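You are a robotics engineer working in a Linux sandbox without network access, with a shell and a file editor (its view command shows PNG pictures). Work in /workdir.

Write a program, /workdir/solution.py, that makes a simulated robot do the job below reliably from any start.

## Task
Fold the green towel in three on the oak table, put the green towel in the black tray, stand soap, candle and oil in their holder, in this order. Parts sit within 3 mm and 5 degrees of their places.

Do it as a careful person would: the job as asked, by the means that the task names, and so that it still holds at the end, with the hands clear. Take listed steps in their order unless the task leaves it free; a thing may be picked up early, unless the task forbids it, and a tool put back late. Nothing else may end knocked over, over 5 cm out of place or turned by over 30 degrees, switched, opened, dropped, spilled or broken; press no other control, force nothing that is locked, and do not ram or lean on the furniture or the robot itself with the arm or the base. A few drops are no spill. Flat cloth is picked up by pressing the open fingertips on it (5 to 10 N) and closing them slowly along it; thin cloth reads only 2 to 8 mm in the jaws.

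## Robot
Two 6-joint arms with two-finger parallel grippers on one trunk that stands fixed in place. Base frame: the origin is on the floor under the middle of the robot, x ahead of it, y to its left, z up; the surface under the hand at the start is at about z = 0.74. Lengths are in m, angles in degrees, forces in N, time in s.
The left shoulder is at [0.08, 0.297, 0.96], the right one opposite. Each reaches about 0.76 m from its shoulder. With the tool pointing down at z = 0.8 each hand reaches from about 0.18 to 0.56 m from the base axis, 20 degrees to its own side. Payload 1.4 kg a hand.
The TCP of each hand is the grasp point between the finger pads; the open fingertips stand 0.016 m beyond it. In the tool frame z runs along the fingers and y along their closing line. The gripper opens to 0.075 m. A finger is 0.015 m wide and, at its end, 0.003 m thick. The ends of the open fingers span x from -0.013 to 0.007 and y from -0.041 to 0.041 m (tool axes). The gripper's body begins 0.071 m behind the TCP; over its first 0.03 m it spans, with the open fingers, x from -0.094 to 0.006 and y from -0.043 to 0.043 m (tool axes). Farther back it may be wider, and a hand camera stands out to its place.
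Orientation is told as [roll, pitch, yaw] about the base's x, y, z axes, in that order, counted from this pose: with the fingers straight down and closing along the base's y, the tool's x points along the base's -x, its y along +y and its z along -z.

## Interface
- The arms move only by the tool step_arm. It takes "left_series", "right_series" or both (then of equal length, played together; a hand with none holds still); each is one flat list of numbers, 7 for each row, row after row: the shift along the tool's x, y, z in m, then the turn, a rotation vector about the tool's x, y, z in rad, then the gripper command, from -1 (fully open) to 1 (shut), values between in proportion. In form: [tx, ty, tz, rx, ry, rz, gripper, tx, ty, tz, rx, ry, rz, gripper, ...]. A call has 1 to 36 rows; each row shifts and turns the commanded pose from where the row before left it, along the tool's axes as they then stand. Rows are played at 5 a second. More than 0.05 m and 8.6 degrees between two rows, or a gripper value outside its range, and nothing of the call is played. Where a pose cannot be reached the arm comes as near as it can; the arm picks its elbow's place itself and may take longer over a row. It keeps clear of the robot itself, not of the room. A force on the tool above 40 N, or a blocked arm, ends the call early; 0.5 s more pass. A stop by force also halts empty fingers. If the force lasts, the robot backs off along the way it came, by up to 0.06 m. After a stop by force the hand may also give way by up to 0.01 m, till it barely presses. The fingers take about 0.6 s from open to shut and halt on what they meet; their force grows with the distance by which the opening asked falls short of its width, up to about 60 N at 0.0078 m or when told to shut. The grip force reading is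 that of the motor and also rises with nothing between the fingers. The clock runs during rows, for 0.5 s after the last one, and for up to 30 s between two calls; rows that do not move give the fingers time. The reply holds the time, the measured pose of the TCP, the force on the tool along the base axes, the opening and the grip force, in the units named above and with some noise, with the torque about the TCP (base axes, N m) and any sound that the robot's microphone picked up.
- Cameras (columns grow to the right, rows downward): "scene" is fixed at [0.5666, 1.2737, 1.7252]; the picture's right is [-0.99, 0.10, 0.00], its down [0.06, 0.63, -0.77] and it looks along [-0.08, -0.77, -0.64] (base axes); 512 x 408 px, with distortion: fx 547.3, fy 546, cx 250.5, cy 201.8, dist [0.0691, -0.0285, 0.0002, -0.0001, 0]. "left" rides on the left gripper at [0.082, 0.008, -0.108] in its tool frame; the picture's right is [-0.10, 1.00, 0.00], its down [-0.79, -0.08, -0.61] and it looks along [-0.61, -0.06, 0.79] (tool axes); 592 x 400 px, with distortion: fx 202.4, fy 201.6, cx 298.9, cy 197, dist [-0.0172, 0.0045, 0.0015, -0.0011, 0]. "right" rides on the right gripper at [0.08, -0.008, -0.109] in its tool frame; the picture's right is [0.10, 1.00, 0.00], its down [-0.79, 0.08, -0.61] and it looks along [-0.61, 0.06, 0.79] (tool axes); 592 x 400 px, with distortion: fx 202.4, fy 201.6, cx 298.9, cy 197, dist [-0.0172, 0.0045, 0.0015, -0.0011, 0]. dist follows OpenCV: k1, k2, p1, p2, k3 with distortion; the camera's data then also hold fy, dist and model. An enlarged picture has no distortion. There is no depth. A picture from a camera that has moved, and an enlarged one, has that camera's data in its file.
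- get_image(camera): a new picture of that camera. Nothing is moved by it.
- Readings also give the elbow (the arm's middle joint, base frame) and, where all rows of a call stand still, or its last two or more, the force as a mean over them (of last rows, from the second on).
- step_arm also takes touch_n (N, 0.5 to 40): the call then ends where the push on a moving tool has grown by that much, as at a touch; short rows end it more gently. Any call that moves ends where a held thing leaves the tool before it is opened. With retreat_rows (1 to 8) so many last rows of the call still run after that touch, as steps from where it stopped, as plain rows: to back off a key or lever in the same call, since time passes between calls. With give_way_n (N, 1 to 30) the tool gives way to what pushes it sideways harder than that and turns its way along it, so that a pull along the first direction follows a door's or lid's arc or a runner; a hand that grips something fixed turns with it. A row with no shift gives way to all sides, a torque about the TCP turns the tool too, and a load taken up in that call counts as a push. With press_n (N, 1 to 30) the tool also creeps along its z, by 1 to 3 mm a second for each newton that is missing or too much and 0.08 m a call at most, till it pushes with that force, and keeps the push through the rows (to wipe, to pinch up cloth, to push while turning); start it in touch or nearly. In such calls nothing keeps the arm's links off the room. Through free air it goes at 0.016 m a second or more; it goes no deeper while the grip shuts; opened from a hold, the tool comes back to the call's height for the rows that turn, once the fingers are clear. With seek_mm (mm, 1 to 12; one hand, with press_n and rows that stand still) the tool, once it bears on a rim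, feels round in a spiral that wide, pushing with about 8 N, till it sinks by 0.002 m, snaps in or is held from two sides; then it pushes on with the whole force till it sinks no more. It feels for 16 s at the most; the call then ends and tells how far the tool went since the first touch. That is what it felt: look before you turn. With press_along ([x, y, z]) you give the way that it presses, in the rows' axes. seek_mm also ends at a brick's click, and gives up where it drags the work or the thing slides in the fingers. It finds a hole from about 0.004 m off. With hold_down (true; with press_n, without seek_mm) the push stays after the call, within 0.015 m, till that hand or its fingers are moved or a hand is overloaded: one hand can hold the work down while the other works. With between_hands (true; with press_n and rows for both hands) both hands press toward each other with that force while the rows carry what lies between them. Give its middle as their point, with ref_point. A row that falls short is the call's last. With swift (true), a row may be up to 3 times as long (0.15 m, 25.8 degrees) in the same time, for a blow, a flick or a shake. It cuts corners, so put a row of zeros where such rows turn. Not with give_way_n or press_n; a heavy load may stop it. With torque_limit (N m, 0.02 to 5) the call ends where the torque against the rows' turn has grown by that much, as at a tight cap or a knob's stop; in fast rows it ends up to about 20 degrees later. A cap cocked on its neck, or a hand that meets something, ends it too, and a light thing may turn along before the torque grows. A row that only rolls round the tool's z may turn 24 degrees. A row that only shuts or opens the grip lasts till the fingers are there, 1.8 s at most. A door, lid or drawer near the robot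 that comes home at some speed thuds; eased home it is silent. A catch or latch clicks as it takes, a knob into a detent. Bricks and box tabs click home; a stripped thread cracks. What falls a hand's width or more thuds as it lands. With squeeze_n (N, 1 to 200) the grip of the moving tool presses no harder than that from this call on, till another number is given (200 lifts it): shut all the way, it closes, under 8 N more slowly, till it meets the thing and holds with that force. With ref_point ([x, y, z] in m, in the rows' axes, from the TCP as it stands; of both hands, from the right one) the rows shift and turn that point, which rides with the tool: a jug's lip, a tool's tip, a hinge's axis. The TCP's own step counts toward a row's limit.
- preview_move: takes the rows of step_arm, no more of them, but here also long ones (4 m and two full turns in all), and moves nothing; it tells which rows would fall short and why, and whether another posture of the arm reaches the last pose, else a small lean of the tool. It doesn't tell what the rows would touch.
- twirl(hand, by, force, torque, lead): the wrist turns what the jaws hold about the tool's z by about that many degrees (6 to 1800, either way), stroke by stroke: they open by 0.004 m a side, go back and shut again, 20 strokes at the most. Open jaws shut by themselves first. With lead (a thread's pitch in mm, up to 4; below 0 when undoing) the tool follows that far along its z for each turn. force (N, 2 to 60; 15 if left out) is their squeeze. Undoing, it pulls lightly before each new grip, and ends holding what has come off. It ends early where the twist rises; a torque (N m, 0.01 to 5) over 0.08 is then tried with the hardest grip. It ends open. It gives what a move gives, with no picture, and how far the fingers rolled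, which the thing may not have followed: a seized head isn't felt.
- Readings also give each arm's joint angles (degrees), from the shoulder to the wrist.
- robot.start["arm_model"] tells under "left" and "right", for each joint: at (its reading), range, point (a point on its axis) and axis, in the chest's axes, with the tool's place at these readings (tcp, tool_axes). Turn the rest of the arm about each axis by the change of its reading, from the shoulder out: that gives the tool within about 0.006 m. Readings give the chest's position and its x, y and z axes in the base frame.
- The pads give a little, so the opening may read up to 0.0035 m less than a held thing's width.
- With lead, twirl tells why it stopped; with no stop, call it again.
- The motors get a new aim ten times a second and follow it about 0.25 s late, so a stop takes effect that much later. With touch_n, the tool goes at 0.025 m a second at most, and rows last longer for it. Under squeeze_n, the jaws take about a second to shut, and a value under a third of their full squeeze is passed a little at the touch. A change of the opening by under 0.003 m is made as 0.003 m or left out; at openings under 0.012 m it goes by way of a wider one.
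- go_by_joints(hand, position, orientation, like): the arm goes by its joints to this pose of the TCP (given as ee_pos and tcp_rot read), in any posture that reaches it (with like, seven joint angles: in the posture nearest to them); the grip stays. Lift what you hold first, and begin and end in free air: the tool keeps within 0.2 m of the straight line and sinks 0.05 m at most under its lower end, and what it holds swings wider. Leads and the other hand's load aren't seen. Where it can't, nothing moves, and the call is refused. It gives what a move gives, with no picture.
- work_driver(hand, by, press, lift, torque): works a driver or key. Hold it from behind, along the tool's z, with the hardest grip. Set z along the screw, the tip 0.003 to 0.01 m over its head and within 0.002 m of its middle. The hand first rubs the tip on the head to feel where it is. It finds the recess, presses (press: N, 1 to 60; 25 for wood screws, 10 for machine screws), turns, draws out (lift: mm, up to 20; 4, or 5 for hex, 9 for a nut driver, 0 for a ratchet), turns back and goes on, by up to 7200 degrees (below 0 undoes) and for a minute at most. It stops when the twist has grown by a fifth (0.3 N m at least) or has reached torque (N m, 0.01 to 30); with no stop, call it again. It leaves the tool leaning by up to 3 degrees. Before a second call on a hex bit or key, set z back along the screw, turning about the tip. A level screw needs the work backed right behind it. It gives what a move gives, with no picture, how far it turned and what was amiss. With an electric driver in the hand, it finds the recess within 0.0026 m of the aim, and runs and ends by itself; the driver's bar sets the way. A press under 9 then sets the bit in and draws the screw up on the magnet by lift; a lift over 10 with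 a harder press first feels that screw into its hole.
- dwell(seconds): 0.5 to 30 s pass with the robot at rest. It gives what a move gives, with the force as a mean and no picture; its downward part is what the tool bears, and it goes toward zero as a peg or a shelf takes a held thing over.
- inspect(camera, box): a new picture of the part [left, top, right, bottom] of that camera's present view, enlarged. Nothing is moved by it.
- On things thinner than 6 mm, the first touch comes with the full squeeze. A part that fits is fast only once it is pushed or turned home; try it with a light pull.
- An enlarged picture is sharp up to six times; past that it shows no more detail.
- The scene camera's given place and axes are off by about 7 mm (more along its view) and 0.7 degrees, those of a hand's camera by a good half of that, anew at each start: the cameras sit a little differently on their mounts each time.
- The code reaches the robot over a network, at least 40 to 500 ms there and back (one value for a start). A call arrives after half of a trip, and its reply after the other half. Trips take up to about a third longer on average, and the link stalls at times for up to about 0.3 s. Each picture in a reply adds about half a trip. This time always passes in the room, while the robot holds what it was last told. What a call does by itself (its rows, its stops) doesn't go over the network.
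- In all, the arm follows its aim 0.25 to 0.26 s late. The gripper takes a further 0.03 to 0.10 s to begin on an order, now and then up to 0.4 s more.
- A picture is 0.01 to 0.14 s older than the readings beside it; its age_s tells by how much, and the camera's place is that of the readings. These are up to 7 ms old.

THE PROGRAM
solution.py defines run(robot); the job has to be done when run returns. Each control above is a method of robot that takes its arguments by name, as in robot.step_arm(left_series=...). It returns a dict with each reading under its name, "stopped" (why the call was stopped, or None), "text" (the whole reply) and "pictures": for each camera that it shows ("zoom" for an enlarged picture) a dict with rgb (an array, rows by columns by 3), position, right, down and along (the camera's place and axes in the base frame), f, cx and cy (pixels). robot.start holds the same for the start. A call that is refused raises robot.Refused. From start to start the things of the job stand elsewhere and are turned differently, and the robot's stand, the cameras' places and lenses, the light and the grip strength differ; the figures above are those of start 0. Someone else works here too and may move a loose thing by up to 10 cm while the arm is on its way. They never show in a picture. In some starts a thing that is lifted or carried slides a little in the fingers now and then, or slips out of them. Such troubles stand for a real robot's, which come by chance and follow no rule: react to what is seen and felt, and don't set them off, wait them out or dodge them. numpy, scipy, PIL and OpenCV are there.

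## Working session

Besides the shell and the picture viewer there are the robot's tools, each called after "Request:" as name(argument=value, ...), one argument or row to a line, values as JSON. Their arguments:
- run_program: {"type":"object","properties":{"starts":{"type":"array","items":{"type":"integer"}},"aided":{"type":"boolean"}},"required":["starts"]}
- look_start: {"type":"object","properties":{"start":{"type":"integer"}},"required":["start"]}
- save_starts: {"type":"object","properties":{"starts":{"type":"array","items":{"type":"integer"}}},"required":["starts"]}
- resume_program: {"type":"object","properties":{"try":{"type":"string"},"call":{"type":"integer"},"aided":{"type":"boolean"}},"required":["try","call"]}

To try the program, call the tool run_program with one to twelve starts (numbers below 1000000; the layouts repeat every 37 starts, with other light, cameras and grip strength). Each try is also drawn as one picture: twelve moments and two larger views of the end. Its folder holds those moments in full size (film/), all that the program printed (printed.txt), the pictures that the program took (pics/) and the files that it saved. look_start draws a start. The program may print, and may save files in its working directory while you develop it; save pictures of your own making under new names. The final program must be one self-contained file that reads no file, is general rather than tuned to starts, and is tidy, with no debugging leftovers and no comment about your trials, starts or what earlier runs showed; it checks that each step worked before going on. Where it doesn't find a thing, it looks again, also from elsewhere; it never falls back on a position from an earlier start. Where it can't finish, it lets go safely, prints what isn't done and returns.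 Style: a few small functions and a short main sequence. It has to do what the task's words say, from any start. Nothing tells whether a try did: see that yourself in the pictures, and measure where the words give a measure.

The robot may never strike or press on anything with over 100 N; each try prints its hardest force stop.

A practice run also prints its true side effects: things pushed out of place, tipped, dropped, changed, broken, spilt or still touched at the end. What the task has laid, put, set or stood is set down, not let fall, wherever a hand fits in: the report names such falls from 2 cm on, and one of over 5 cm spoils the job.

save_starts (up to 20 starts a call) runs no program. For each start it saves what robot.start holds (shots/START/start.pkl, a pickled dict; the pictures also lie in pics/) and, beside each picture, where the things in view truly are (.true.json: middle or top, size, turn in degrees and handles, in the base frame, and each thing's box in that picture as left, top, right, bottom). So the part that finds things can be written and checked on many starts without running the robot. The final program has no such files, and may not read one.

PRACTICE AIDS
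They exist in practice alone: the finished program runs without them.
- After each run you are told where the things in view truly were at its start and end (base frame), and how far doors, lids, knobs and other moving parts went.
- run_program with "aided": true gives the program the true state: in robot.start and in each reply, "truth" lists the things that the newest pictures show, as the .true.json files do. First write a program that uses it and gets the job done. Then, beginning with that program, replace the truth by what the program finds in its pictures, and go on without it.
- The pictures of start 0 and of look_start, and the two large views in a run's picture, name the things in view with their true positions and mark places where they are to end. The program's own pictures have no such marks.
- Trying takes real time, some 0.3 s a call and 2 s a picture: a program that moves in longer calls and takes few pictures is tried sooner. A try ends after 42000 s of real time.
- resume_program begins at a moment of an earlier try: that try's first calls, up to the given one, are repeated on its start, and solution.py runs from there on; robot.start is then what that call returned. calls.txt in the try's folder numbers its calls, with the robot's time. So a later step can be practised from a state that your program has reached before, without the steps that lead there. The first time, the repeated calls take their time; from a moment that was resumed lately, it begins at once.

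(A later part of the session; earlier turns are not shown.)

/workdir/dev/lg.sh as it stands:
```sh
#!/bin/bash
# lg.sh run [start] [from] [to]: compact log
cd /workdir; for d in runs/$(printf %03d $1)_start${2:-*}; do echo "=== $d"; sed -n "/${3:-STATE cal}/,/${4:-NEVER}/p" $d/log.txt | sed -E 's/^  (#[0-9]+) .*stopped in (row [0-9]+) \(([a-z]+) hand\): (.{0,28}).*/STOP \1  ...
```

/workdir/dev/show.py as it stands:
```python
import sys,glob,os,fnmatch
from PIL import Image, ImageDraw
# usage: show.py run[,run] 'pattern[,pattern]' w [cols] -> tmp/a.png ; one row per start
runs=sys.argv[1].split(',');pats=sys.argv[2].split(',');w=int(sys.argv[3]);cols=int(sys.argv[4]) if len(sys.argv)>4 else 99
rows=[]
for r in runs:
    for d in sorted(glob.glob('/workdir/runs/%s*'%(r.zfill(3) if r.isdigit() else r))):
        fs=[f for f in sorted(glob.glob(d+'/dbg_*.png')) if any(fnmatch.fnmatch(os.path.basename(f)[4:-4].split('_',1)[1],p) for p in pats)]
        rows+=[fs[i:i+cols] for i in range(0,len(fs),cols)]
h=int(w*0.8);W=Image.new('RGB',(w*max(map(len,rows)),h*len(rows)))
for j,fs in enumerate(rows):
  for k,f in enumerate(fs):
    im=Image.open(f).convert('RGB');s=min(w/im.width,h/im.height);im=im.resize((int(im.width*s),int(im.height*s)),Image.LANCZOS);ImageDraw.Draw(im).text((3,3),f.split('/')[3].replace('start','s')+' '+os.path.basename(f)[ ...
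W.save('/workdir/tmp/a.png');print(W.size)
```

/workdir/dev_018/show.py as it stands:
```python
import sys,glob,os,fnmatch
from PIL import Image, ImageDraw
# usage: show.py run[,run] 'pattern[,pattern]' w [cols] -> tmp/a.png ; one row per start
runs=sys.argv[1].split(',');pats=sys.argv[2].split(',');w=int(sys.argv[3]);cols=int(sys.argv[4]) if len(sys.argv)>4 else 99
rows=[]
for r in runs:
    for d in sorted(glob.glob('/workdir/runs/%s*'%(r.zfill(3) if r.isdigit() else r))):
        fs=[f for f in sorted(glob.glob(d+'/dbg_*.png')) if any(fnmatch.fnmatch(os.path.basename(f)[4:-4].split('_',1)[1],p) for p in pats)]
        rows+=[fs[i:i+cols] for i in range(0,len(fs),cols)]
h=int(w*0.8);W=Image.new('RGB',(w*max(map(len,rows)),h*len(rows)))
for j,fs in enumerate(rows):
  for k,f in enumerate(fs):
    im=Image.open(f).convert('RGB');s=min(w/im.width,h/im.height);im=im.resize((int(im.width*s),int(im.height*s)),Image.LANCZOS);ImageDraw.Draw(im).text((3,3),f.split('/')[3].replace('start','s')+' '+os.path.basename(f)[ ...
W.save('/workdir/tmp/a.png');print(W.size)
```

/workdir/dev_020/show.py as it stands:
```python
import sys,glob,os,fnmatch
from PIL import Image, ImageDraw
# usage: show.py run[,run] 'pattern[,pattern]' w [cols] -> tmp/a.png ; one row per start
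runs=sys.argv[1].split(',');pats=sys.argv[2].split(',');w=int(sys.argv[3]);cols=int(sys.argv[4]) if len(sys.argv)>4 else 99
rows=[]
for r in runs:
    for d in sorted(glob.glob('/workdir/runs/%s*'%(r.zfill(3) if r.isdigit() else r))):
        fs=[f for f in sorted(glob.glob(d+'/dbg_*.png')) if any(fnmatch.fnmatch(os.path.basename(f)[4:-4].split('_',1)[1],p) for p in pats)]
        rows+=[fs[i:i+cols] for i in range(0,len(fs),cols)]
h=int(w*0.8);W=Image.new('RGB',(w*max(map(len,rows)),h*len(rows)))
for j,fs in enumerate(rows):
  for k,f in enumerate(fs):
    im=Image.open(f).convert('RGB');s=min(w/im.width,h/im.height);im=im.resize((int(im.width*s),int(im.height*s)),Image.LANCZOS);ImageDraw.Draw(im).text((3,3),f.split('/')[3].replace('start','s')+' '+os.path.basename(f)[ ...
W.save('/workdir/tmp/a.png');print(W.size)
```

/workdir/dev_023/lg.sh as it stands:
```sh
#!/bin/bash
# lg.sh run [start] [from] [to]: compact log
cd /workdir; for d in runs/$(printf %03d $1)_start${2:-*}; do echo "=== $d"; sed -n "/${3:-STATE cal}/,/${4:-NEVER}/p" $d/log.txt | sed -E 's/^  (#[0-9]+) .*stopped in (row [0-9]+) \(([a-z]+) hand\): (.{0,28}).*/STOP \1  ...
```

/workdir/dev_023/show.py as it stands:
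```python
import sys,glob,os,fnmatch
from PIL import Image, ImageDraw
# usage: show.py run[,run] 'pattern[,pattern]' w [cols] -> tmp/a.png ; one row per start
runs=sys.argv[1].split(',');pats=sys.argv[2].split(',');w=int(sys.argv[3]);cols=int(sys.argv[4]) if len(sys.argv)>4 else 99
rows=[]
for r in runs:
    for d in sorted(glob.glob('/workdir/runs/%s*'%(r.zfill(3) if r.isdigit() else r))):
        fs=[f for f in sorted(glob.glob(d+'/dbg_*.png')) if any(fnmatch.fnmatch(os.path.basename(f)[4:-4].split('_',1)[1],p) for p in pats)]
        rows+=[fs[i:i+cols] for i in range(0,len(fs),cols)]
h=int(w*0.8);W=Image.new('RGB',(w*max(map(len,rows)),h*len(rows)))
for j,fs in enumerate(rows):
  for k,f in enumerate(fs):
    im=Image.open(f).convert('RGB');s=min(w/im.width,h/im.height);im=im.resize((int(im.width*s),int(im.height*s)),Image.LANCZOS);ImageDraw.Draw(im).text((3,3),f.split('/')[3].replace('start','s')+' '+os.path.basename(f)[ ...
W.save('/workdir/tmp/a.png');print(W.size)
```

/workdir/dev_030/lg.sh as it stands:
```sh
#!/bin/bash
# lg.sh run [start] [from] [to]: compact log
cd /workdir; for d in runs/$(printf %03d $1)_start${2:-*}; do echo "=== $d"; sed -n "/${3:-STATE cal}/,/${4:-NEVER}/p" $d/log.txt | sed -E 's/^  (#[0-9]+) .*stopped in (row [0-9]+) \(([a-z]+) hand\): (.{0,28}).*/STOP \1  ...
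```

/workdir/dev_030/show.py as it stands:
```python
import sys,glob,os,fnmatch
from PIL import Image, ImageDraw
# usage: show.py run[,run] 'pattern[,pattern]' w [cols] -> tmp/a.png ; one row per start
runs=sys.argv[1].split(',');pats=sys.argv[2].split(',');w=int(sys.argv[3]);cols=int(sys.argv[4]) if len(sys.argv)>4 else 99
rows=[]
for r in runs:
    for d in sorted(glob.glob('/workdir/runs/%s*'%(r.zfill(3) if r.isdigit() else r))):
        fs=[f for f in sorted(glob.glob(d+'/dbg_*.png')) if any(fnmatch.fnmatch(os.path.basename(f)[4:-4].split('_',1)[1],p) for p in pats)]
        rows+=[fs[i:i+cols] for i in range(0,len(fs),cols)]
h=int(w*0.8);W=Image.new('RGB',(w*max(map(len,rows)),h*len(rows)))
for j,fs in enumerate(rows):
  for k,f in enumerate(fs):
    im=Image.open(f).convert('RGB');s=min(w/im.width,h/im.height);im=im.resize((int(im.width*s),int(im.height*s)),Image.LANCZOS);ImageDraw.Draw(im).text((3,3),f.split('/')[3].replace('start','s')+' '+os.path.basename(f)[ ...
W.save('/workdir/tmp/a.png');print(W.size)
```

```bash
cd /workdir/dev && cat p8_items.py
```

```text
# ---------------------------------------------------------------- handling the items

GRIP_HEIGHT = {"soap": 0.042, "candle": 0.04, "oil": 0.044}
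LIFT, SQUEEZE = 0.07, 20
Hold = namedtuple("Hold", "cost T width")
Transfer = namedtuple("Transfer", "cost arm pick place")


def strain(arm, T, opening, obstacles):
    """How awkward a pose is for picking or placing; infinite if it is out of reach or too near to something."""
    if abs(T[2, 1]) > 0.1 or T[2, 2] > -0.4 or not (arm.reaches(T, 7) and arm.reaches(shifted(T, LIFT * UP), 5)):
        return np.inf
    gap = min(clearance(T, opening, obstacles), lowest_point(T) - TABLE + 0.003)
    if gap < 0.004:
        return np.inf
    q, slack = joints_for(arm.shoulder, T)
    return 3 * (1 + T[2, 2]) + max(0, 1 - gap / 0.015) + max(0, 1 - slack / 25) + 0.05 * abs(q[5])


def blocks_view(T, point, obstacles):
    """Whether something stands between a hand's camera and a point."""
    sight = np.linspace(point, apply(T, CAMERA_PLACE), 12)[3:]
    return distance.cdist(sight, obstacles).min() < 0.012


def best_holds(cell, arm, item, T, spare):
    """For each kind of grip, the least awkward hold on an item in some pose, with the jaws so much wider than it."""
    holds, obstacles = {}, cell.obstacles(item)
    obstacles = obstacles[np.argsort(np.linalg.norm(obstacles - T[:3, 3], axis=1))[:700]]
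    for yaw, tilt in product(range(0, 360, 90 if item.name == "soap" else 15), range(-60, 61, 5)):
        grip = pose(GRIP_HEIGHT[item.name] * UP, tool(rad(yaw), rad(tilt))) @ pose(-0.008 * UP * (abs(tilt) > 40))
        width = item.size[1 if yaw % 180 == 0 else 0]
        cost = strain(arm, T @ grip, min(width + spare, WIDEST), obstacles) + 10 * width - min(tilt, 0) / 30
        if cost < holds.get((tilt, width), [np.inf])[0]:
            cost += 0.4 * blocks_view(T @ grip, T[:3, 3], obstacles)
            holds[tilt, width] = min(holds.get((tilt, width), (np.inf,)), Hold(cost, T @ grip, width), key=lambda hold: hold[0])
    return holds


def best_transfer(cell, item, start, goal):
    """The best way to take an item from one pose to another with one grip; None if there is none."""
    choices = []
    for arm in cell.arms:
        if max(norm(T[:3, 3] - arm.shoulder) for T in (start, goal)) < 0.8:
            picks, places = best_holds(cell, arm, item, start, 0.025), best_holds(cell, arm, item, goal, 0.012)
            choices += [Transfer(picks[kind].cost + 1.5 * places[kind].cost, arm, picks[kind], places[kind])
                        for kind in picks if kind in places]
    return min(choices, key=lambda transfer: transfer.cost, default=None)


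def seat_of(cell, item):
    return cell.holder.T @ pose([*SEATS[item.name], PLATE])


def free_places(cell, item, keep_lane_free):
    """Places on the table with room for an item, the handiest first."""
    places = plan_grid(pose([0.4, 0.2, TABLE]), 0.6, 0.04).reshape(-1, 3)
    room = np.minimum(distance.cdist(places[:, :2], np.vstack([cell.obstacles(item), cell.heap])[:, :2]).min(1),
                      -outside(cell.table.T, TABLE_SIZE, places))
    good = (room > 0.05) & (outside(cell.tray.T, TRAY_SIZE, places) > 0) & ~(keep_lane_free & in_the_way(cell, cell.lane, places))
    reach = np.min([np.linalg.norm((places - arm.shoulder)[:, :2], axis=1) for arm in cell.arms], axis=0)
    cost = np.linalg.norm(places - item.middle, axis=1) + 2 * np.abs(reach - 0.4) - 5 * np.minimum(room, 0.085)
    return [places[i] for i in np.argsort(cost) if good[i] and 0.25 < reach[i] < 0.6][:25]


def way_aside(cell, item, keep_lane_free):
    """A transfer to a free place on the table from which the item can go on to its seat."""
    for place in free_places(cell, item, keep_lane_free):
        for yaw in rad(range(0, 180 if item.name == "soap" else 1, 45)):
            T = upright(place, cell.left.bearing(place) + yaw)
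            transfer = best_transfer(cell, item, item.T, T)
            if transfer and best_transfer(cell, item, T, seat_of(cell, item)):
                return transfer
    raise Failed(f"the {item.name} is out of reach")


def close_view(cell, arm, thing, border=0.03):
    """An enlarged view of a thing from a hand, without the parts that other items hide."""
    view = arm.zoom(arm.look(), surroundings(thing, border))
    for item in (cell.things[name] for name in ITEMS):
        if item is not thing and (thing is cell.holder or norm(item.middle - view.T[:3, 3]) < norm(thing.middle - view.T[:3, 3])):
            view.hidden |= view.cover(item.points, 0.003 * view.scale(item.middle))
    return view


def pick(cell, item, transfer):
    """Look at an item from just above its hold, and take it; returns its pose in the hand."""
    arm, hold, before = transfer.arm, transfer.pick, item.T
    grip, arm.opening = inverse(before) @ hold.T, WIDEST
    park(arm.other)
    travel({arm: shifted(hold.T, LIFT * UP)}, rest=2)
    view = close_view(cell, arm, item)
    share = sharpen(item, view); show_fit(view, [item], 'pick'); log('pick', round(share, 2), (1000 * (item.T - before)[:2, 3]).round(1)); dump(cell, 'pick', view, item) #D
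    if share < 0.55 or norm((item.T - before)[:3, 3]) > 0.012:
        raise Failed(f"the {item.name} is not where it was")
    if item.name != "soap" and item.T[2, 2] > 0.5:
        item.T = pose(item.T[:3, 3], before[:3, :3])
    arm.opening = min(hold.width + 0.025, WIDEST)
    move({arm: [shifted(item.T @ grip, rise * UP) for rise in (0.035, 0.005)]}, step=0.02)
    settle(arm, item.T @ grip, 0.0015)
    play({arm: [(arm.read, 0)] * 3}, squeeze_n=SQUEEZE)
    if abs(arm.width - hold.width) > 0.006:
        raise Failed(f"the {item.name} is not between the fingers")
    held = inverse(arm.T) @ item.T
    return shifted(held, [0, -apply(held, GRIP_HEIGHT[item.name] * UP)[1], 0])


def bring(cell, arm, item, held, T):
    """Carry a held item to a pose, low over the table and rising over what is in the way."""
    obstacles = np.vstack([cell.obstacles(item), cell.heap])

    def lifted(U):
        for rise in np.arange(0, 0.2, 0.01):
            V = shifted(U, rise * UP)
            load = apply(V @ held, item.own_skin)
            if (min(load[:, 2].min(), lowest_point(V)) > TABLE + 0.018 and clearance(V, arm.width, obstacles) > 0.012
                    and distance.cdist(load, obstacles).min() > 0.018):
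                break
        return V

    goal = T @ inverse(held)
    ends = lifted(shifted(arm.T, 0.02 * UP)), lifted(goal)
    stations = [lifted(arm.eased(U)) for U in arm.arc(ends[1], ends[0], 24)]
    heights = ndimage.maximum_filter1d([U[2, 3] for U in [ends[0]] + stations], 3)
    stations = [arm.raised(shifted(U, (z - U[2, 3]) * UP), TABLE) for U, z in zip([ends[0]] + stations, heights)]
    move({arm: stations + [goal]}, step=0.025, rest=2)


def look_at_load(cell, arm, item, held):
    """See whether an item has slid in the fingers; returns its pose in the hand."""
    item.T = before = arm.T @ held
    view = close_view(cell, arm, item, 0.02)
    share = refine(item, view, (0.012, 0.006, 0.003), (0, 0, 0.01, 0, 0, 0)); show_fit(view, [item], 'held') #D
    sunk = before[2, 3] - item.T[2, 3]; item.T = before; log('load', round(share, 2), 'sunk', round(1000 * sunk, 1), 'true', true_error(cell, item)); dump(cell, 'held', view, item) #D
    item.T = shifted(before, -sunk * UP) if share > 0.5 and sunk > 0.003 else before
    return inverse(arm.T) @ item.T


def look_at_holder(cell, arm):
    before = cell.holder.T
    view = close_view(cell, arm, cell.holder, 0.02)
    share = refine(cell.holder, view, (0.012, 0.006, 0.003), (0.003, 0.003, 0, 0, 0, 0.03)); show_fit(view, [cell.holder], 'seat') #D
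    log('holder', round(share, 2), (1000 * (cell.holder.T - before)[:2, 3]).round(1), 'true', true_error(cell, cell.holder)); dump(cell, 'seat', view, cell.holder) #D
    for item, place in cell.seated.items():
        item.T = cell.holder.T @ place
    if share < 0.4:
        raise Failed("the holder is not where it was")


def feel_in(arm, T):
    """Lower a held item into a pose; where it lands on the rim, lift it and try a little to the side."""
    drift = np.zeros(3)
    for offset in np.vstack([np.zeros((2, 3)), ring(0.002, 0, count=6), ring(0.004, 0, count=10)]):
        settle(arm, shifted(T, offset - drift + 0.019 * UP), 0.0007)
        above = arm.T[:3, 3]
        press([arm], 4, [0] * 15)
        log('tap', (1000 * (above - T[:3, 3])).round(1), (1000 * (arm.T - T)[:3, 3]).round(1)) #D
        if arm.T[2, 3] - T[2, 3] < 0.0065:
            return
        drift = at(arm.T[:3, 3] - above, 0)
        move({arm: [shifted(arm.T, 0.016 * UP)]}, step=0.01)
    raise Failed("the item does not go into its seat")


def release(arm):
    set_jaws([arm], min(arm.width + 0.012, WIDEST), 3, squeeze_n=200)
    move({arm: [shifted(arm.T, 0.02 * UP), arm.raised(shifted(arm.T, LIFT * UP), TABLE)]}, step=0.02)


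def set_on_table(cell, arm, item, held, T):
    bring(cell, arm, item, held, shifted(T, 0.02 * UP))
    held = look_at_load(cell, arm, item, held)
    move({arm: [shifted(T, 0.006 * UP) @ inverse(held)]}, step=0.01, rest=1)
    press([arm], 3, [0] * 10)
    item.T = pose(at(apply(arm.T, held[:3, 3]), T[2, 3]), T[:3, :3])
    release(arm)


def set_aside(cell, item, keep_lane_free):
    transfer = way_aside(cell, item, keep_lane_free)
    goal = transfer.place.T @ inverse(transfer.pick.T) @ item.T
    log('ASIDE', item.name, transfer.arm.name, item.T[:2, 3], goal[:2, 3], 'tilt', round(np.degrees(np.arccos(-transfer.place.T[2, 2])))) #D
    set_on_table(cell, transfer.arm, item, pick(cell, item, transfer), goal)


def is_seated(cell, arm, item):
    """Whether a hand's camera sees an item standing in its seat."""
    seat = item.T = cell.holder.T @ cell.seated[item]
    view = close_view(cell, arm, item)
    share = refine(item, view, (0.012, 0.006, 0.003), (0.01, 0.01, 0, 0, 0, 0.05)); show_fit(view, [item], 'placed') #D
    off, item.T = norm((item.T - seat)[:3, 3]), seat
    log('SEATED', round(share, 2), round(1000 * off, 1), true_in_holder(cell, item)); dump(cell, 'placed', view, item) #D
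    return share > 0.5 and off < 0.005


def stand_in_holder(cell, item):
    transfer = best_transfer(cell, item, item.T, seat_of(cell, item))
    if transfer is None:
        set_aside(cell, item, False)
        transfer = best_transfer(cell, item, item.T, seat_of(cell, item))
    if transfer is None:
        raise Failed(f"the {item.name} cannot be brought to its seat")
    arm, origin = transfer.arm, item.T
    log('PLAN', item.name, arm.name, 'tilt', round(np.degrees(np.arccos(-transfer.place.T[2, 2]))), transfer.place.width, round(transfer.cost, 2)) #D
    place = inverse(cell.holder.T) @ transfer.place.T @ inverse(transfer.pick.T) @ item.T
    held = pick(cell, item, transfer)
    try:
        bring(cell, arm, item, held, shifted(cell.holder.T @ place, 0.035 * UP))
        held = look_at_load(cell, arm, item, held)
        look_at_holder(cell, arm)
        feel_in(arm, cell.holder.T @ place @ inverse(held))
    except Failed:
        if abs(arm.width - transfer.pick.width) < 0.006 and arm.opening == 0:
            set_on_table(cell, arm, item, held, origin)
        raise
    release(arm)
    cell.seated[item] = place
    if not is_seated(cell, arm, item):
        del cell.seated[item]
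        raise Failed(f"the {item.name} does not stand in its seat")


def examine(cell, item):
    """See from close by whether an item stands or has fallen over, and how."""
    arm = min(cell.arms, key=lambda arm: norm(item.middle - arm.shoulder))
    look_down(arm, item.middle, 0.2)
    view, fits = close_view(cell, arm, item, 0.06), []
    for item.T in resting_poses(item):
        fits.append((sharpen(item, view) + 0.1 * item.T[2, 2], item.T))
    item.T = max(fits, key=lambda entry: entry[0])[1]; show_fit(view, [item], 'examine'); log('examine', item.name, sorted(round(f[0], 2) for f in fits)[-4:], item.T[2, 2].round(1), true_error(cell, item)) #D


def find_loose_items(cell, closely):
    """Find the items that are not seated yet; after trouble, also the holder, and the items from close by."""
    loose = [cell.things[name] for name in ITEMS if cell.things[name] not in cell.seated]
    survey(cell, ["holder"] * (closely and not cell.seated) + [item.name for item in loose])
    for item in loose if closely else ():
        examine(cell, item)
```

```bash
cd /workdir && dev/lg.sh 33 && python dev/show.py 31 'heap,trail,diag,flaps' 260
```

```text
=== runs/033_start10
PINCH r 0 4.2 tilt 0 twist 0 r:c2@30;END .31 .33 [50 41 1];PINCH l 0 4.6 tilt 0 twist 0 l:c0@59 r:c2@34;STRETCH [415 435 455 474 486 495 503] 490 l:c0@90 r:c2@33;FLAP [.081 .127 .298 .531];PINCH l 0 4.2 tilt 32 twist 0 l:c1@40 r:c2@40;STRETCH [392 411 426 441 452 462] 445 l:c0@99 r:c2@33;PINCH r 0 3.8 tilt 16 twist 40 l:c0@72 r:c1@37;STRETCH [203] 206 l:c0@62 r:c1@37;STRETCH [200 221 239 251 261 269] 256 l:c0@88 r:c1@36;HANG [[140 94 225] [164 -9 82] [140 120 402] [131 -154 482]];NEAR .206 .25 [[310 83 3] [17 -165 3] [-23 70 4] [192 2 11]];PEG [7.6 4.6] .15 tilt [32 16] l:c0@36 r:c1@66;HANG [[270 70 97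] [274 -18 91] [293 78 413] [322 -125 449]];
=== runs/033_start12
PINCH r 0 11.4 tilt 28 twist -15 r:c2@42;END .33 .34 [10 -9 -15];PINCH l 0 6.0 tilt 0 twist 15 l:c0@31 r:c2@40;STRETCH [404 424 444 464 484 504 521] 519 l:c0@29 r:c2@40;FLAP [.03 .206 .425 .534];PINCH l 0 4.2 tilt 0 twist 0 l:c1@33 r:c2@39;STRETCH [393 410 424 433 441] 427 l:c1@25 r:c2@38;PINCH r 0 4.2 tilt 0 twist 40 l:c1@33 r:c0@29;STRETCH [224] 222 l:c1@29 r:c0@29;FAILED go a hand did not get where it was sent ['go' 'line_up' 'carry' 'move'];
=== runs/033_start15
PINCH r 0 3.5 tilt 32 twist -60 r:c2@22;END .38 .34 [-1 -11 -29];PINCH l 0 6.9 tilt 0 twist 0 l:c0@48 r:c2@33;STRETCH [387 409 430 450 468 483 496 505 511] 496 l:c0@47 r:c2@35;FLAP [.047 .102 .373 .52];PINCH l 0 .0 tilt 20 twist 0 r:c2@38;PINCH l 1 2.5 tilt 24 twist 0 l:c1@36 r:c2@38;STRETCH [387 407 426 443 460 474 486 497] 479 l:c0@99 r:c2@35;PINCH r 0 3.9 tilt 16 twist 40 l:c0@66 r:c1@33;STRETCH [213] 214 l:c0@58 r:c1@34;STRETCH [207 225 237 246 253] 239 l:c0@76 r:c1@33;HANG [[66 126 122] [157 -65 53] [120 126 404] [127 -133 471]];NEAR .288 .304 [[26 126 3] [-31 -155 3] [171 119 3] [157 -57 3]];PEG [3.9 3.9] .254 tilt [8 8] l:c0@28 r:c1@35;HANG [[260 147 100] [333 -47 36] [313 123 398] [308 -150 443]];
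=== runs/033_start16
PINCH r 0 4.3 tilt 0 twist -15 r:c2@21;END .29 .25 [2 -3 1];PINCH l 0 4.3 tilt 0 twist 0 l:c0@33 r:c2@15;STRETCH [416 436 456 476 495 514 532] 531 l:c0@31 r:c2@16;FLAP [.032 .243 .436 .531];STOP #47 row 5 left the held thing left the tool;PINCH l 0 .0 tilt 12 twist 0 r:c2@17;STOP #54 row 5 left the held thing left the tool;PINCH l 1 .0 tilt 12 twist 0 r:c2@17;PINCH l 2 6.2 tilt 16 twist 0 l:c1@44 r:c2@17;STRETCH [393 408 418 425] 413 l:c1@45 r:c2@15;OFF .081;OFF .08;FAILED go a hand did not get where it was sent ['go' 'take_short_edge' 'pinch_tip' 'move'];
=== runs/033_start24
PINCH r 0 4.2 tilt 32 twist -60 r:c2@14;END .32 .37 [75 52 1];PINCH l 0 4.5 tilt 0 twist 0 l:c0@84 r:c2@20;STRETCH [413 433 451 467 481 493 502] 486 l:c0@109 r:c2@23;FLAP [.096 .105 .458 .512];FAILED go no second corner of the towel lies open ['go' 'take_short_edge' 'flap_tip'];
=== runs/033_start26
PINCH r 0 4.6 tilt 4 twist -15 r:c2@31;END .29 .28 [-65 -7 -3];STOP #21 row 11 left the held thing left the tool;PINCH l 0 3.7 tilt 0 twist 0 l:c0@42 r:c2@31;STRETCH [389 410 430 450 468 486 503 518 532] 519 l:c0@44 r:c2@29;FLAP [.04 .209 .412 .549];PINCH l 0 3.1 tilt 12 twist 0 l:c1@33 r:c2@27;STRETCH [394 408 418 425] 413 l:c1@33 r:c2@30;FAILED go a hand did not get where it was sent ['go' 'take_short_edge' 'pinch_tip' 'move'];
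=== runs/033_start28
PINCH r 0 4.4 tilt 28 twist 0 r:c2@37;END .36 .35 [49 51 1];PINCH l 0 4.4 tilt 12 twist 0 l:c0@77 r:c2@35;STRETCH [392 413 432 447 457 465 472] 455 l:c0@111 r:c2@39;FLAP [.106 .122 .442 .499];STOP #46 row 12 left the held thing left the tool;PINCH l 0 5.5 tilt 16 twist 0 l:c1@48 r:c2@39;STRETCH [381 399 416 429 440 450] 434 l:c0@88 r:c2@38;FAILED go no second corner of the towel lies open ['go' 'take_short_edge' 'flap_tip'];
=== runs/033_start29
PINCH r 0 4.3 tilt 40 twist -45 r:c2@30;END .34 .35 [50 44 1];STOP #21 row 11 left the held thing left the tool;PINCH l 0 5.3 tilt 0 twist 15 l:c0@55 r:c2@40;STRETCH [409 430 448 464 474 482 489] 473 l:c0@59 r:c2@39;FLAP [.05 .139 .448 .515];PINCH l 0 2.9 tilt 0 twist -30 l:c1@18 r:c2@45;STRETCH [397 417 431 442 450 458] 442 l:c1@19 r:c2@35;FAILED go a corner of the towel is out of reach ['go' 'take_short_edge' 'pinch_tip' 'aim'];
=== runs/033_start3
STOP #10 row 12 right the held thing left the tool;PINCH r 0 3.2 tilt 32 twist -45 r:c2@38;END .3 .26 [1 -6 1];STOP #22 row 5 left the held thing left the tool;PINCH l 0 .0 tilt 0 twist 0 r:c2@34;PINCH l 1 4.4 tilt 0 twist 0 l:c0@42 r:c2@34;STRETCH [428 448 468 488 507 523] 521 l:c0@40 r:c2@34;FLAP [.04 .24 .314 .517];PINCH r 0 5.1 tilt 12 twist 40 l:c0@39 r:c1@33;STRETCH [207] 205 l:c0@40 r:c1@34;STRETCH [203 217 224 229] 219 l:c0@40 r:c1@33;HANG [[85 77 146] [179 -112 56] [117 138 493] [126 -122 474]];NEAR .275 .24 [[152 -102 3] [-21 -135 3] [298 158 3] [3 151 13]];STOP #78 row 12 right the held thing left the tool;PEG [3.7 3.9] .14 tilt [29 24] l:c0@112 r:c1@50;HANG [[247 95 120] [349 -52 29] [234 122 401] [306 -102 432]];
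=== runs/033_start30
PINCH r 0 7.7 tilt 36 twist 75 r:c2@20;END .29 .25 [0 -2 1];PINCH l 0 3.7 tilt 12 twist 0 l:c0@40 r:c2@23;STRETCH [373 395 415 435 455 472 490 507 521] 511 l:c0@39 r:c2@25;FLAP [.036 .244 .359 .503];PINCH r 0 4.0 tilt 8 twist 40 l:c0@36 r:c1@36;STRETCH [216] 216 l:c0@34 r:c1@36;STRETCH [211 227 236 242] 232 l:c0@35 r:c1@34;HANG [[128 130 106] [133 -131 54] [123 144 497] [124 -132 476]];NEAR .26 .246 [[5 -136 3] [135 -137 3] [208 149 7] [-2 142 25]];PEG [5.0 6.8] .146 tilt [30 20] l:c0@105 r:c1@48;HANG [[306 81 16] [240 -126 74] [285 94 376] [299 -94 431]];
=== runs/033_start36
STOP #10 row 12 right the held thing left the tool;PINCH r 0 4.5 tilt 32 twist -30 r:c2@29;END .33 .31 [-2 -8 -15];PINCH l 0 6.2 tilt 0 twist 15 l:c0@31 r:c2@28;STRETCH [407 427 446 466 486 504 520] 515 l:c0@27 r:c2@28;FLAP [.027 .141 .409 .525];PINCH l 0 4.5 tilt 16 twist 0 l:c1@30 r:c2@26;STRETCH [406 420 428 436] 423 l:c1@32 r:c2@27;PINCH r 0 4.8 tilt 32 twist 55 l:c1@41 r:c0@49;STRETCH [172 185] 180 l:c1@34 r:c0@49;STRETCH [180 191 199 204] 193 l:c1@29 r:c0@59;HANG [[253 23 74] [150 -169 50] [121 115 481] [118 -113 441]];NEAR .265 .268 [[223 -24 3] [38 -150 3] [-14 122 17] [124 -155 3]];PEG [4.8 3.9] .168 tilt [22 12] l:c1@76 r:c0@43;HANG [[346 94 23] [406 -111 66] [282 120 408] [310 -122 435]];
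(1040, 2496)
```

View /workdir/tmp/a.png

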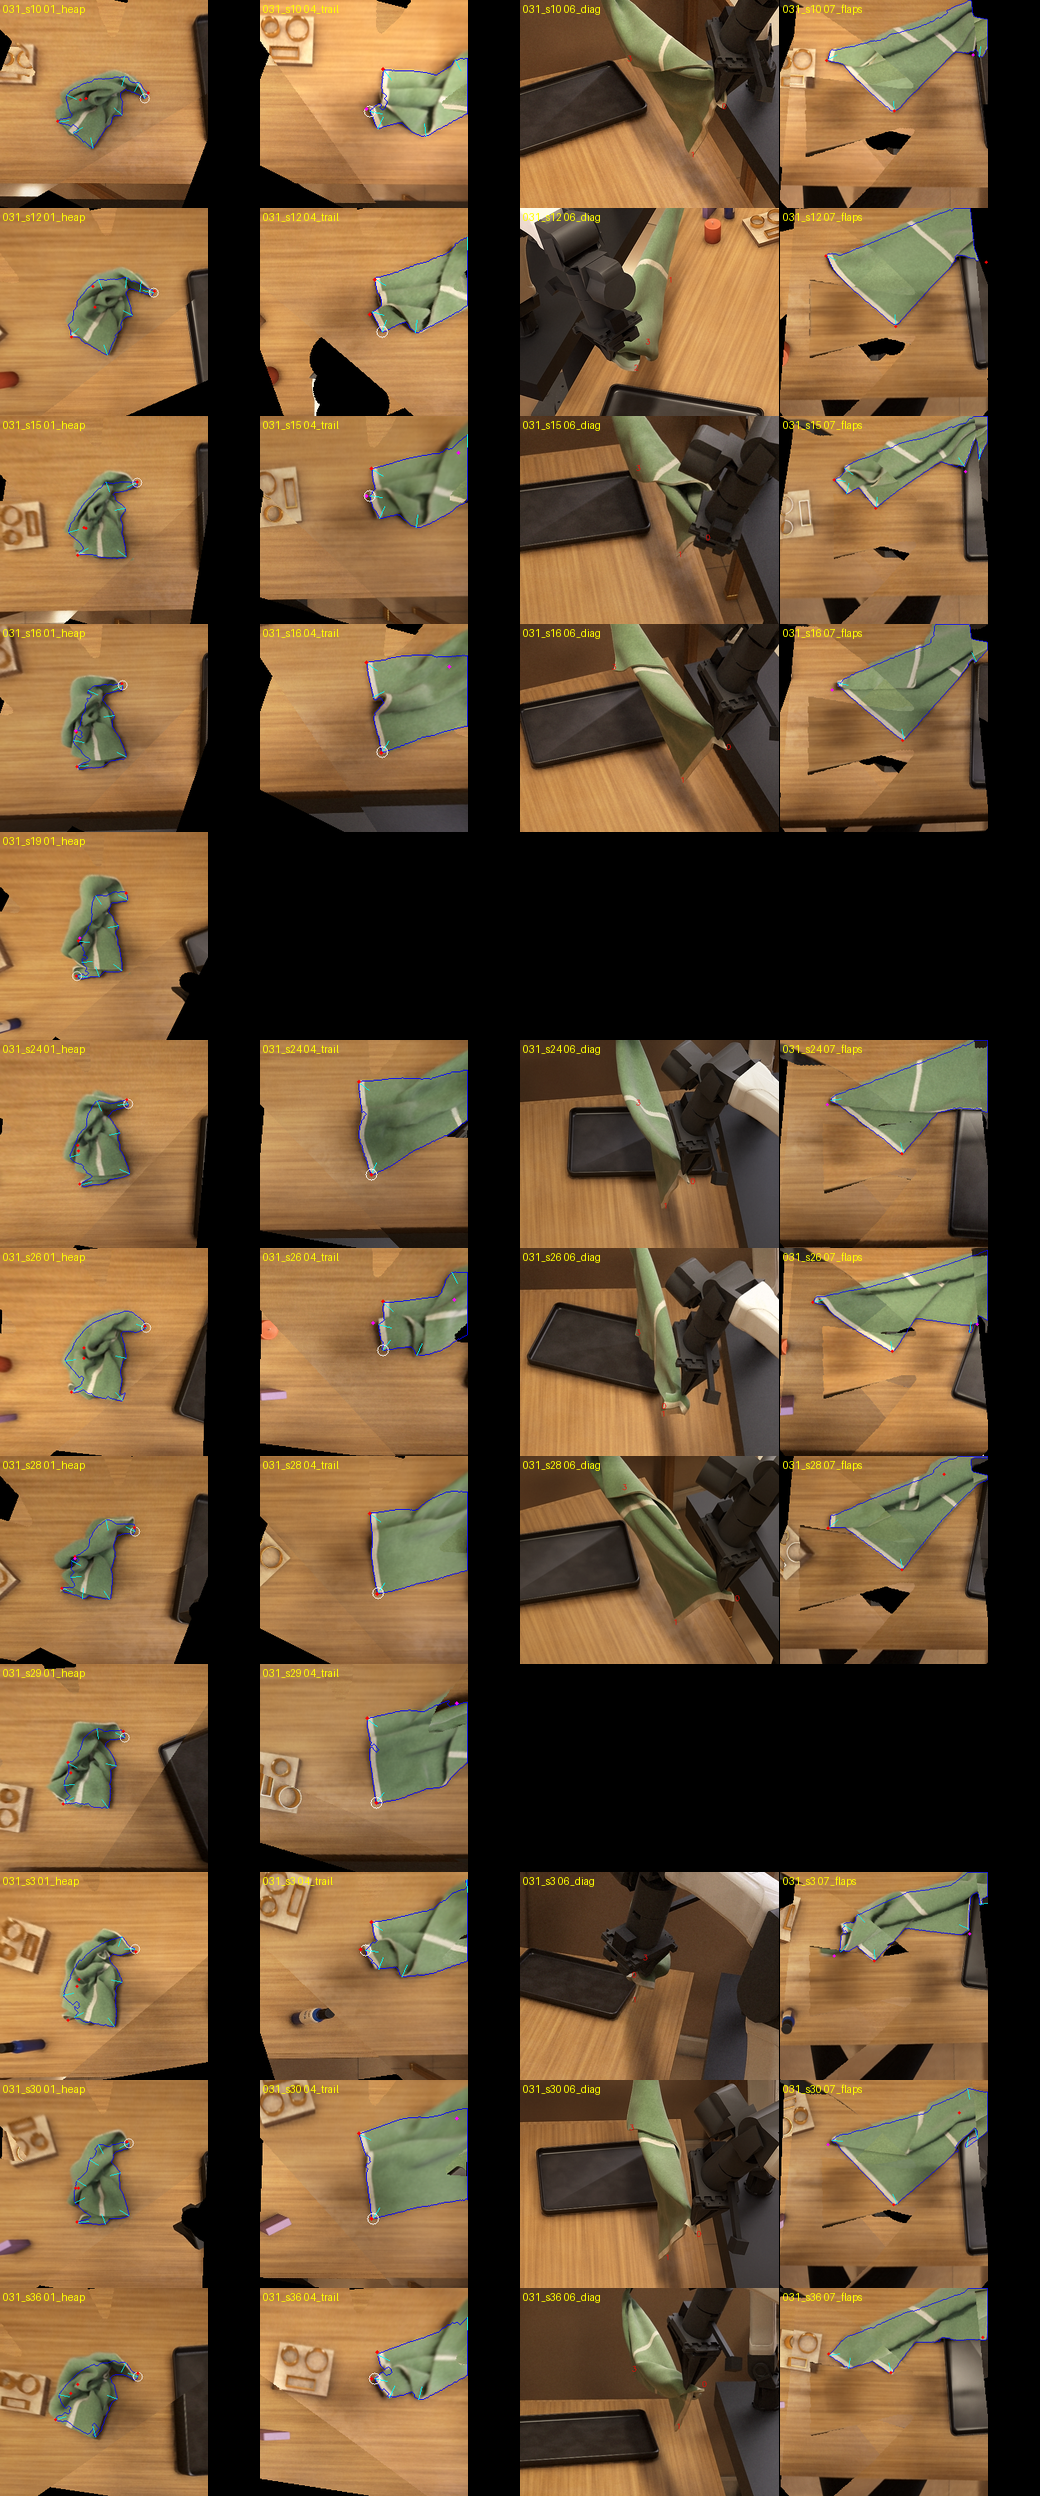

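```bash
cd /workdir && python dev/show.py 033_start3,033_start15 'hang,open' 420 && ls runs/033_start12
```

```text
(1260, 1344)
calls.txt
dbg_01_heap.png
dbg_02_close.png
dbg_03_trail.png
dbg_04_close.png
dbg_05_diag.png
dbg_06_flaps.png
dbg_07_close.png
dbg_08_diag.png
dbg_09_flaps.png
dbg_10_close.png
film
film.png
log.txt
pics
printed.txt
solution.py
state_cal.0.pkl
state_cal.pkl
```

View /workdir/tmp/a.png

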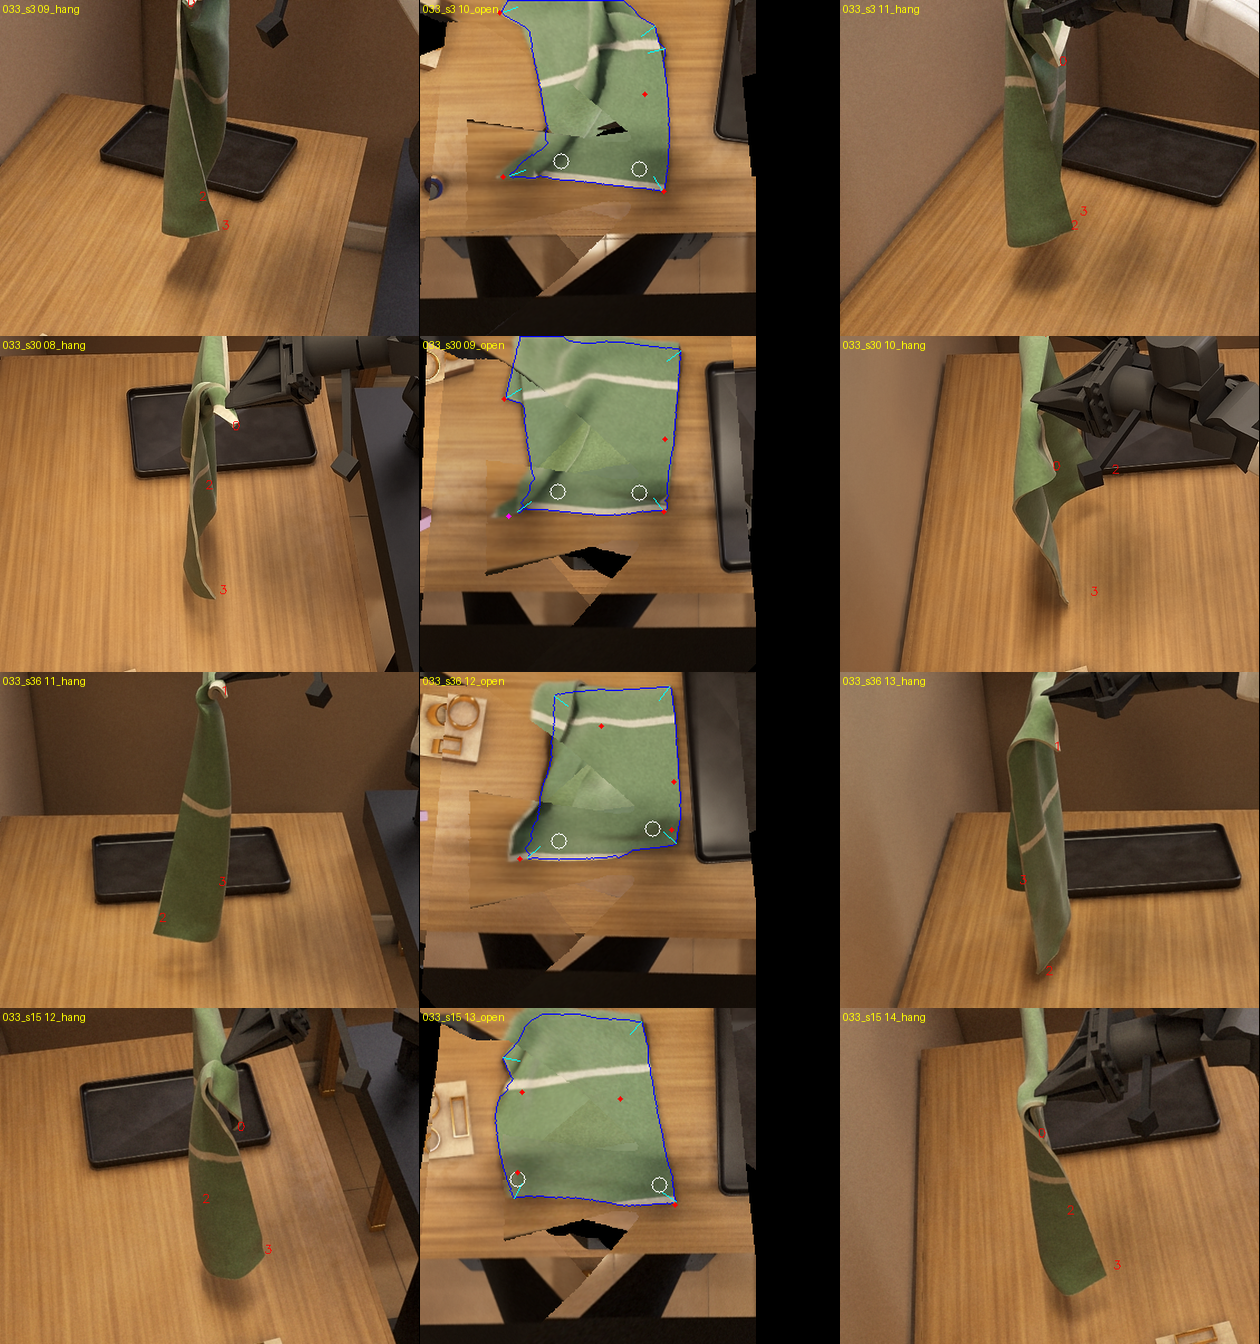

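```bash
cd /workdir && python dev/show.py 30 'open' 250 6 && for d in runs/030*; do echo $d; grep -E "^PEG|^NEAR|^FAILED|^FAR" $d/log.txt | cut -c1-60 | tr '\n' ';' | sed -E 's/\[\[[^;]*//g; s/tilt \[[^]]*\]//g'; echo; done
```

```text
(1500, 1200)
runs/030_start10
NEAR 0.0 0.0 ;FAILED no short edge of the towel lies open ['do_towel', 'fo;FAILED a hand did not get where it was sent ['do_towel', 'fo;FAILED persist it failed too often ['persist'];
runs/030_start15
FAILED a hand did not get where it was sent ['do_towel', 'pu;FAILED a hand did not get where it was sent ['do_towel', 'fo;FAILED persist it failed too often ['persist'];
runs/030_start16
FAILED the towel slipped out of the fingers ['do_towel', 'fo;NEAR 0.159 0.172 ;PEG [3.5, 8.2] 0.125  l:c0@23 r:c1@44;NEAR 0.174 0.208 ;PEG [7.0, 6.2] 0.158  l:c0@32 r:c1@15;NEAR 0.206 0.22 ;PEG [4.3, 3.9] 0.125  l:c0@55 r:c1@27;NEAR 0.219 0.24 ;PEG [7.4, 6.6] 0.19  l:c0@19 r:c1@8;NEAR 0.236 0.236 ;PEG [7.4, 7.4] 0.136  l:c0@59 r:c1@34;FAILED the towel does not lie down straight ['do_towel', 'fo;FAILED persist it failed too often ['persist'];
runs/030_start24
NEAR 0.253 0.224 ;PEG [6.9, 8.1] 0.126  l:c0@85 r:c1@36;NEAR 0.181 0.216 ;PEG [8.9, 4.0] 0.166  l:c0@74 r:c1@28;NEAR 0.222 0.242 ;PEG [10.9, 7.6] 0.125  l:c0@56 r:c1@51;NEAR 0.221 0.236 ;PEG [9.5, 7.6] 0.186  l:c0@42 r:c1@26;NEAR 0.226 0.226 ;PEG [6.1, 7.0] 0.126  l:c0@78 r:c1@48;FAILED the towel does not lie down straight ['do_towel', 'fo;NEAR 0.187 0.17 ;PEG [4.0, 4.6] 0.125  l:c3@41 r:c2@33;NEAR 0.235 0.276 ;PEG [0.0, 5.0] 0.226  r:c2@32;NEAR 0.246 0.278 ;PEG [0.0, 5.0] 0.228  r:c2@31;NEAR 0.24 0.284 ;PEG [0.0, 7.0] 0.234  r:c2@29;NEAR 0.228 0.28 ;PEG [3.4, 7.0] 0.231  l:c3@49 r:c2@33;FAR 0.282 [-0.144  0.134 -0.144  0.152] ;PEG [4.0, 5.3] 0.246  l:c3@27 r:c2@56;FAILED the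 towel does not lie folded in the tray ['do_towel';FAILED persist it failed too often ['persist'];
runs/030_start28
FAILED a hand did not get where it was sent ['do_towel', 'fo;NEAR 0.253 0.232 ;PEG [3.9, 5.2] 0.132  l:c2@77 r:c3@62;NEAR 0.29 0.286 ;PEG [5.2, 4.2] 0.236  l:c2@36 r:c3@35;FAR 0.289 [-0.144  0.148 -0.146  0.152] ;PEG [4.7, 4.7] 0.248  l:c1@141 r:c3@131;
runs/030_start3
NEAR 0.257 0.24 ;PEG [6.0, 3.7] 0.14  l:c0@91 r:c1@60;NEAR 0.193 0.272 ;PEG [6.2, 4.1] 0.225  l:c0@42 r:c1@26;NEAR 0.286 0.284 ;PEG [6.9, 0.0] 0.234  l:c0@38;NEAR 0.276 0.284 ;PEG [7.4, 3.9] 0.234  l:c0@34 r:c1@34;FAR 0.291 [-0.146  0.146 -0.144  0.148] ;PEG [6.2, 0.0] 0.242  l:c0@10;FAR 0.277 [-0.15   0.144 -0.142  0.146] ;PEG [4.8, 0.0] 0.238  l:c0@15;FAR 0.287 [-0.146  0.148 -0.14   0.148] ;PEG [3.2, 0.9] 0.238  l:c0@18 r:c1@54;FAILED the towel's end does not lie down flat ['do_towel', ';NEAR 0.179 0.142 ;FAILED no short edge of the towel lies open ['do_towel', 'fo;FAILED persist it failed too often ['persist'];
runs/030_start30
FAILED a hand did not get where it was sent ['do_towel', 'fo;FAILED the hanging tip of the towel cannot be caught ['do_to;FAILED persist it failed too often ['persist'];
runs/030_start36
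FAILED a move was stopped: stopped in row 16 (right hand): t;FAILED a hand did not get where it was sent ['do_towel', 'fo;FAILED persist it failed too often ['persist'];
```

View /workdir/tmp/a.png

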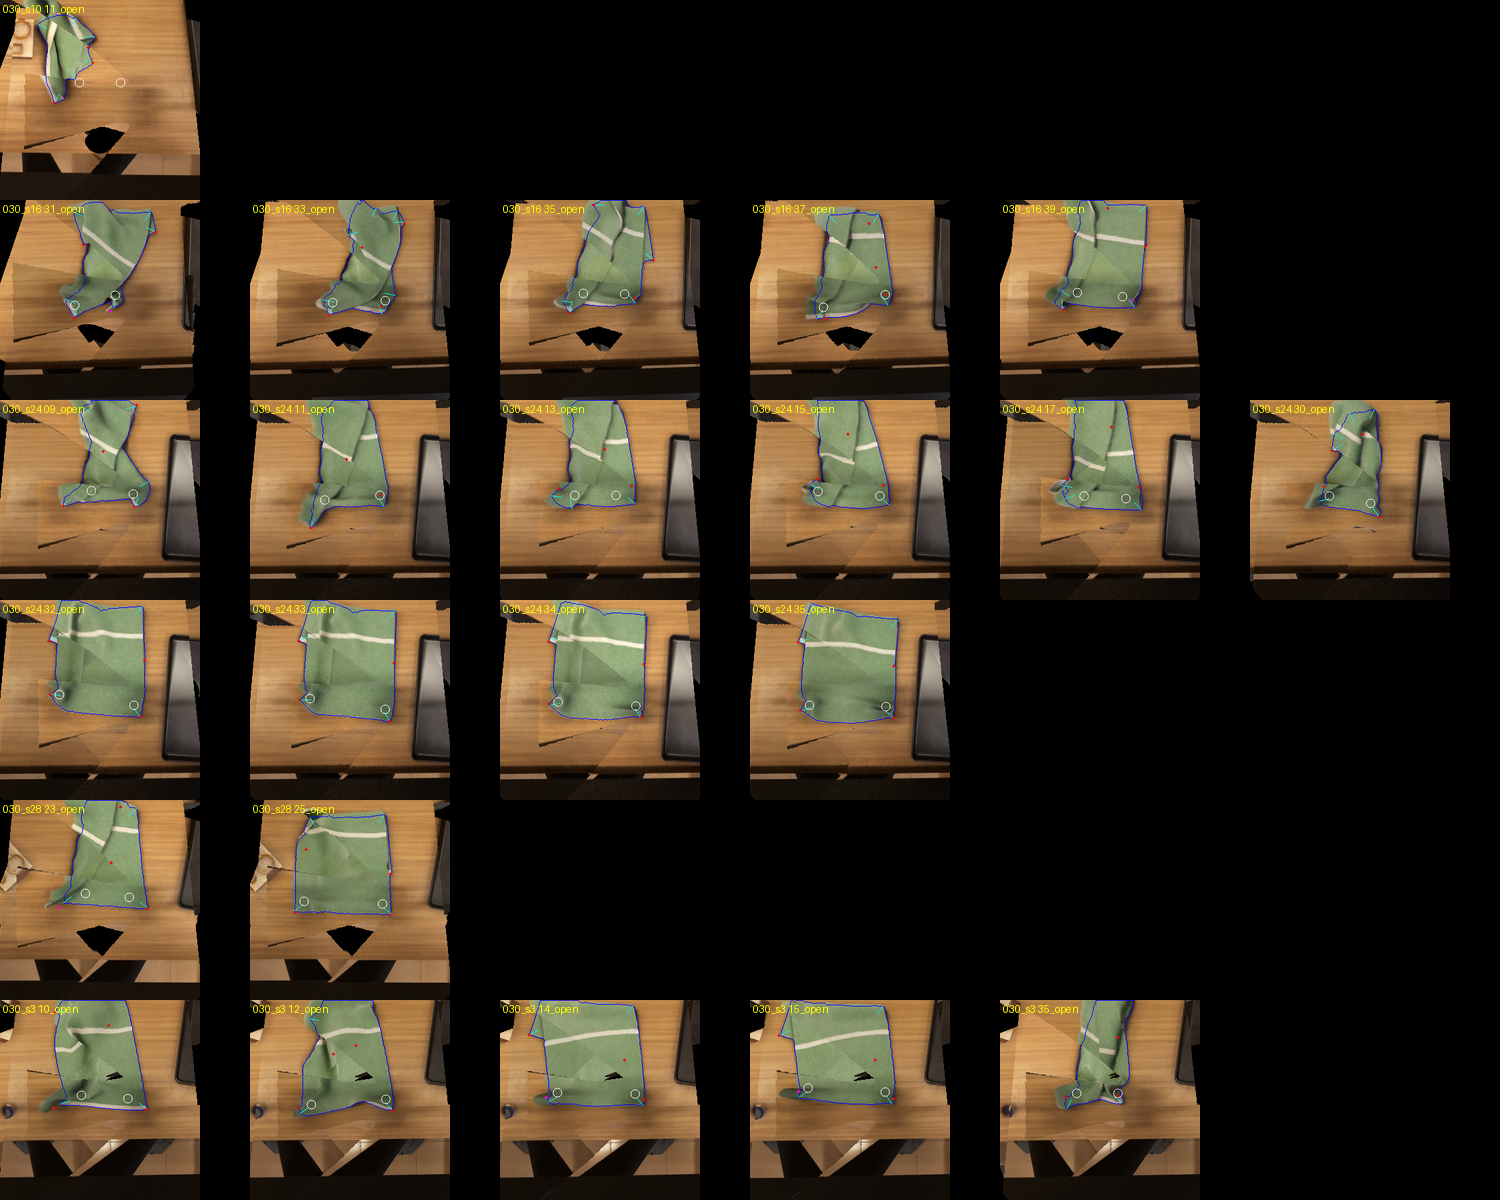

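```bash
cd /workdir && ls runs/031_start10/pics | head -30; python - <<'E'
from PIL import Image, ImageDraw
import glob
W=Image.new('RGB',(1500,1000))
k=0
for s in (10,12,15,26,3,36,16,24,28,30):
    f=sorted(glob.glob(f'/workdir/runs/031_start{s}/pics/*left.png'))
    im=Image.open(f[-3] if len(f)>3 else f[0]).convert('RGB')
    print(s,[x.split('/')[-1] for x in f])
E
```

```text
000_left.json
000_left.png
000_right.json
000_right.png
000_scene.json
000_scene.png
003_scene.json
003_scene.png
005_right.json
005_right.png
006_scene.json
006_scene.png
007_zoom.json
007_zoom.png
009_right.json
009_right.png
015_scene.json
015_scene.png
017_scene.json
017_scene.png
018_zoom.json
018_zoom.png
021_left.json
021_left.png
022_scene.json
022_scene.png
023_zoom.json
023_zoom.png
025_left.json
025_left.png
10 ['000_left.png', '021_left.png', '025_left.png', '069_left.png']
12 ['000_left.png', '022_left.png', '026_left.png', '070_left.png']
15 ['000_left.png', '020_left.png', '024_left.png', '070_left.png']
26 ['000_left.png', '022_left.png', '026_left.png', '071_left.png']
3 ['000_left.png', '022_left.png', '026_left.png', '071_left.png']
36 ['000_left.png', '021_left.png', '026_left.png', '073_left.png']
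16 ['000_left.png', '022_left.png', '026_left.png', '072_left.png']
24 ['000_left.png', '021_left.png', '026_left.png', '067_left.png']
28 ['000_left.png', '021_left.png', '025_left.png', '069_left.png']
30 ['000_left.png', '022_left.png', '026_left.png', '067_left.png']
```

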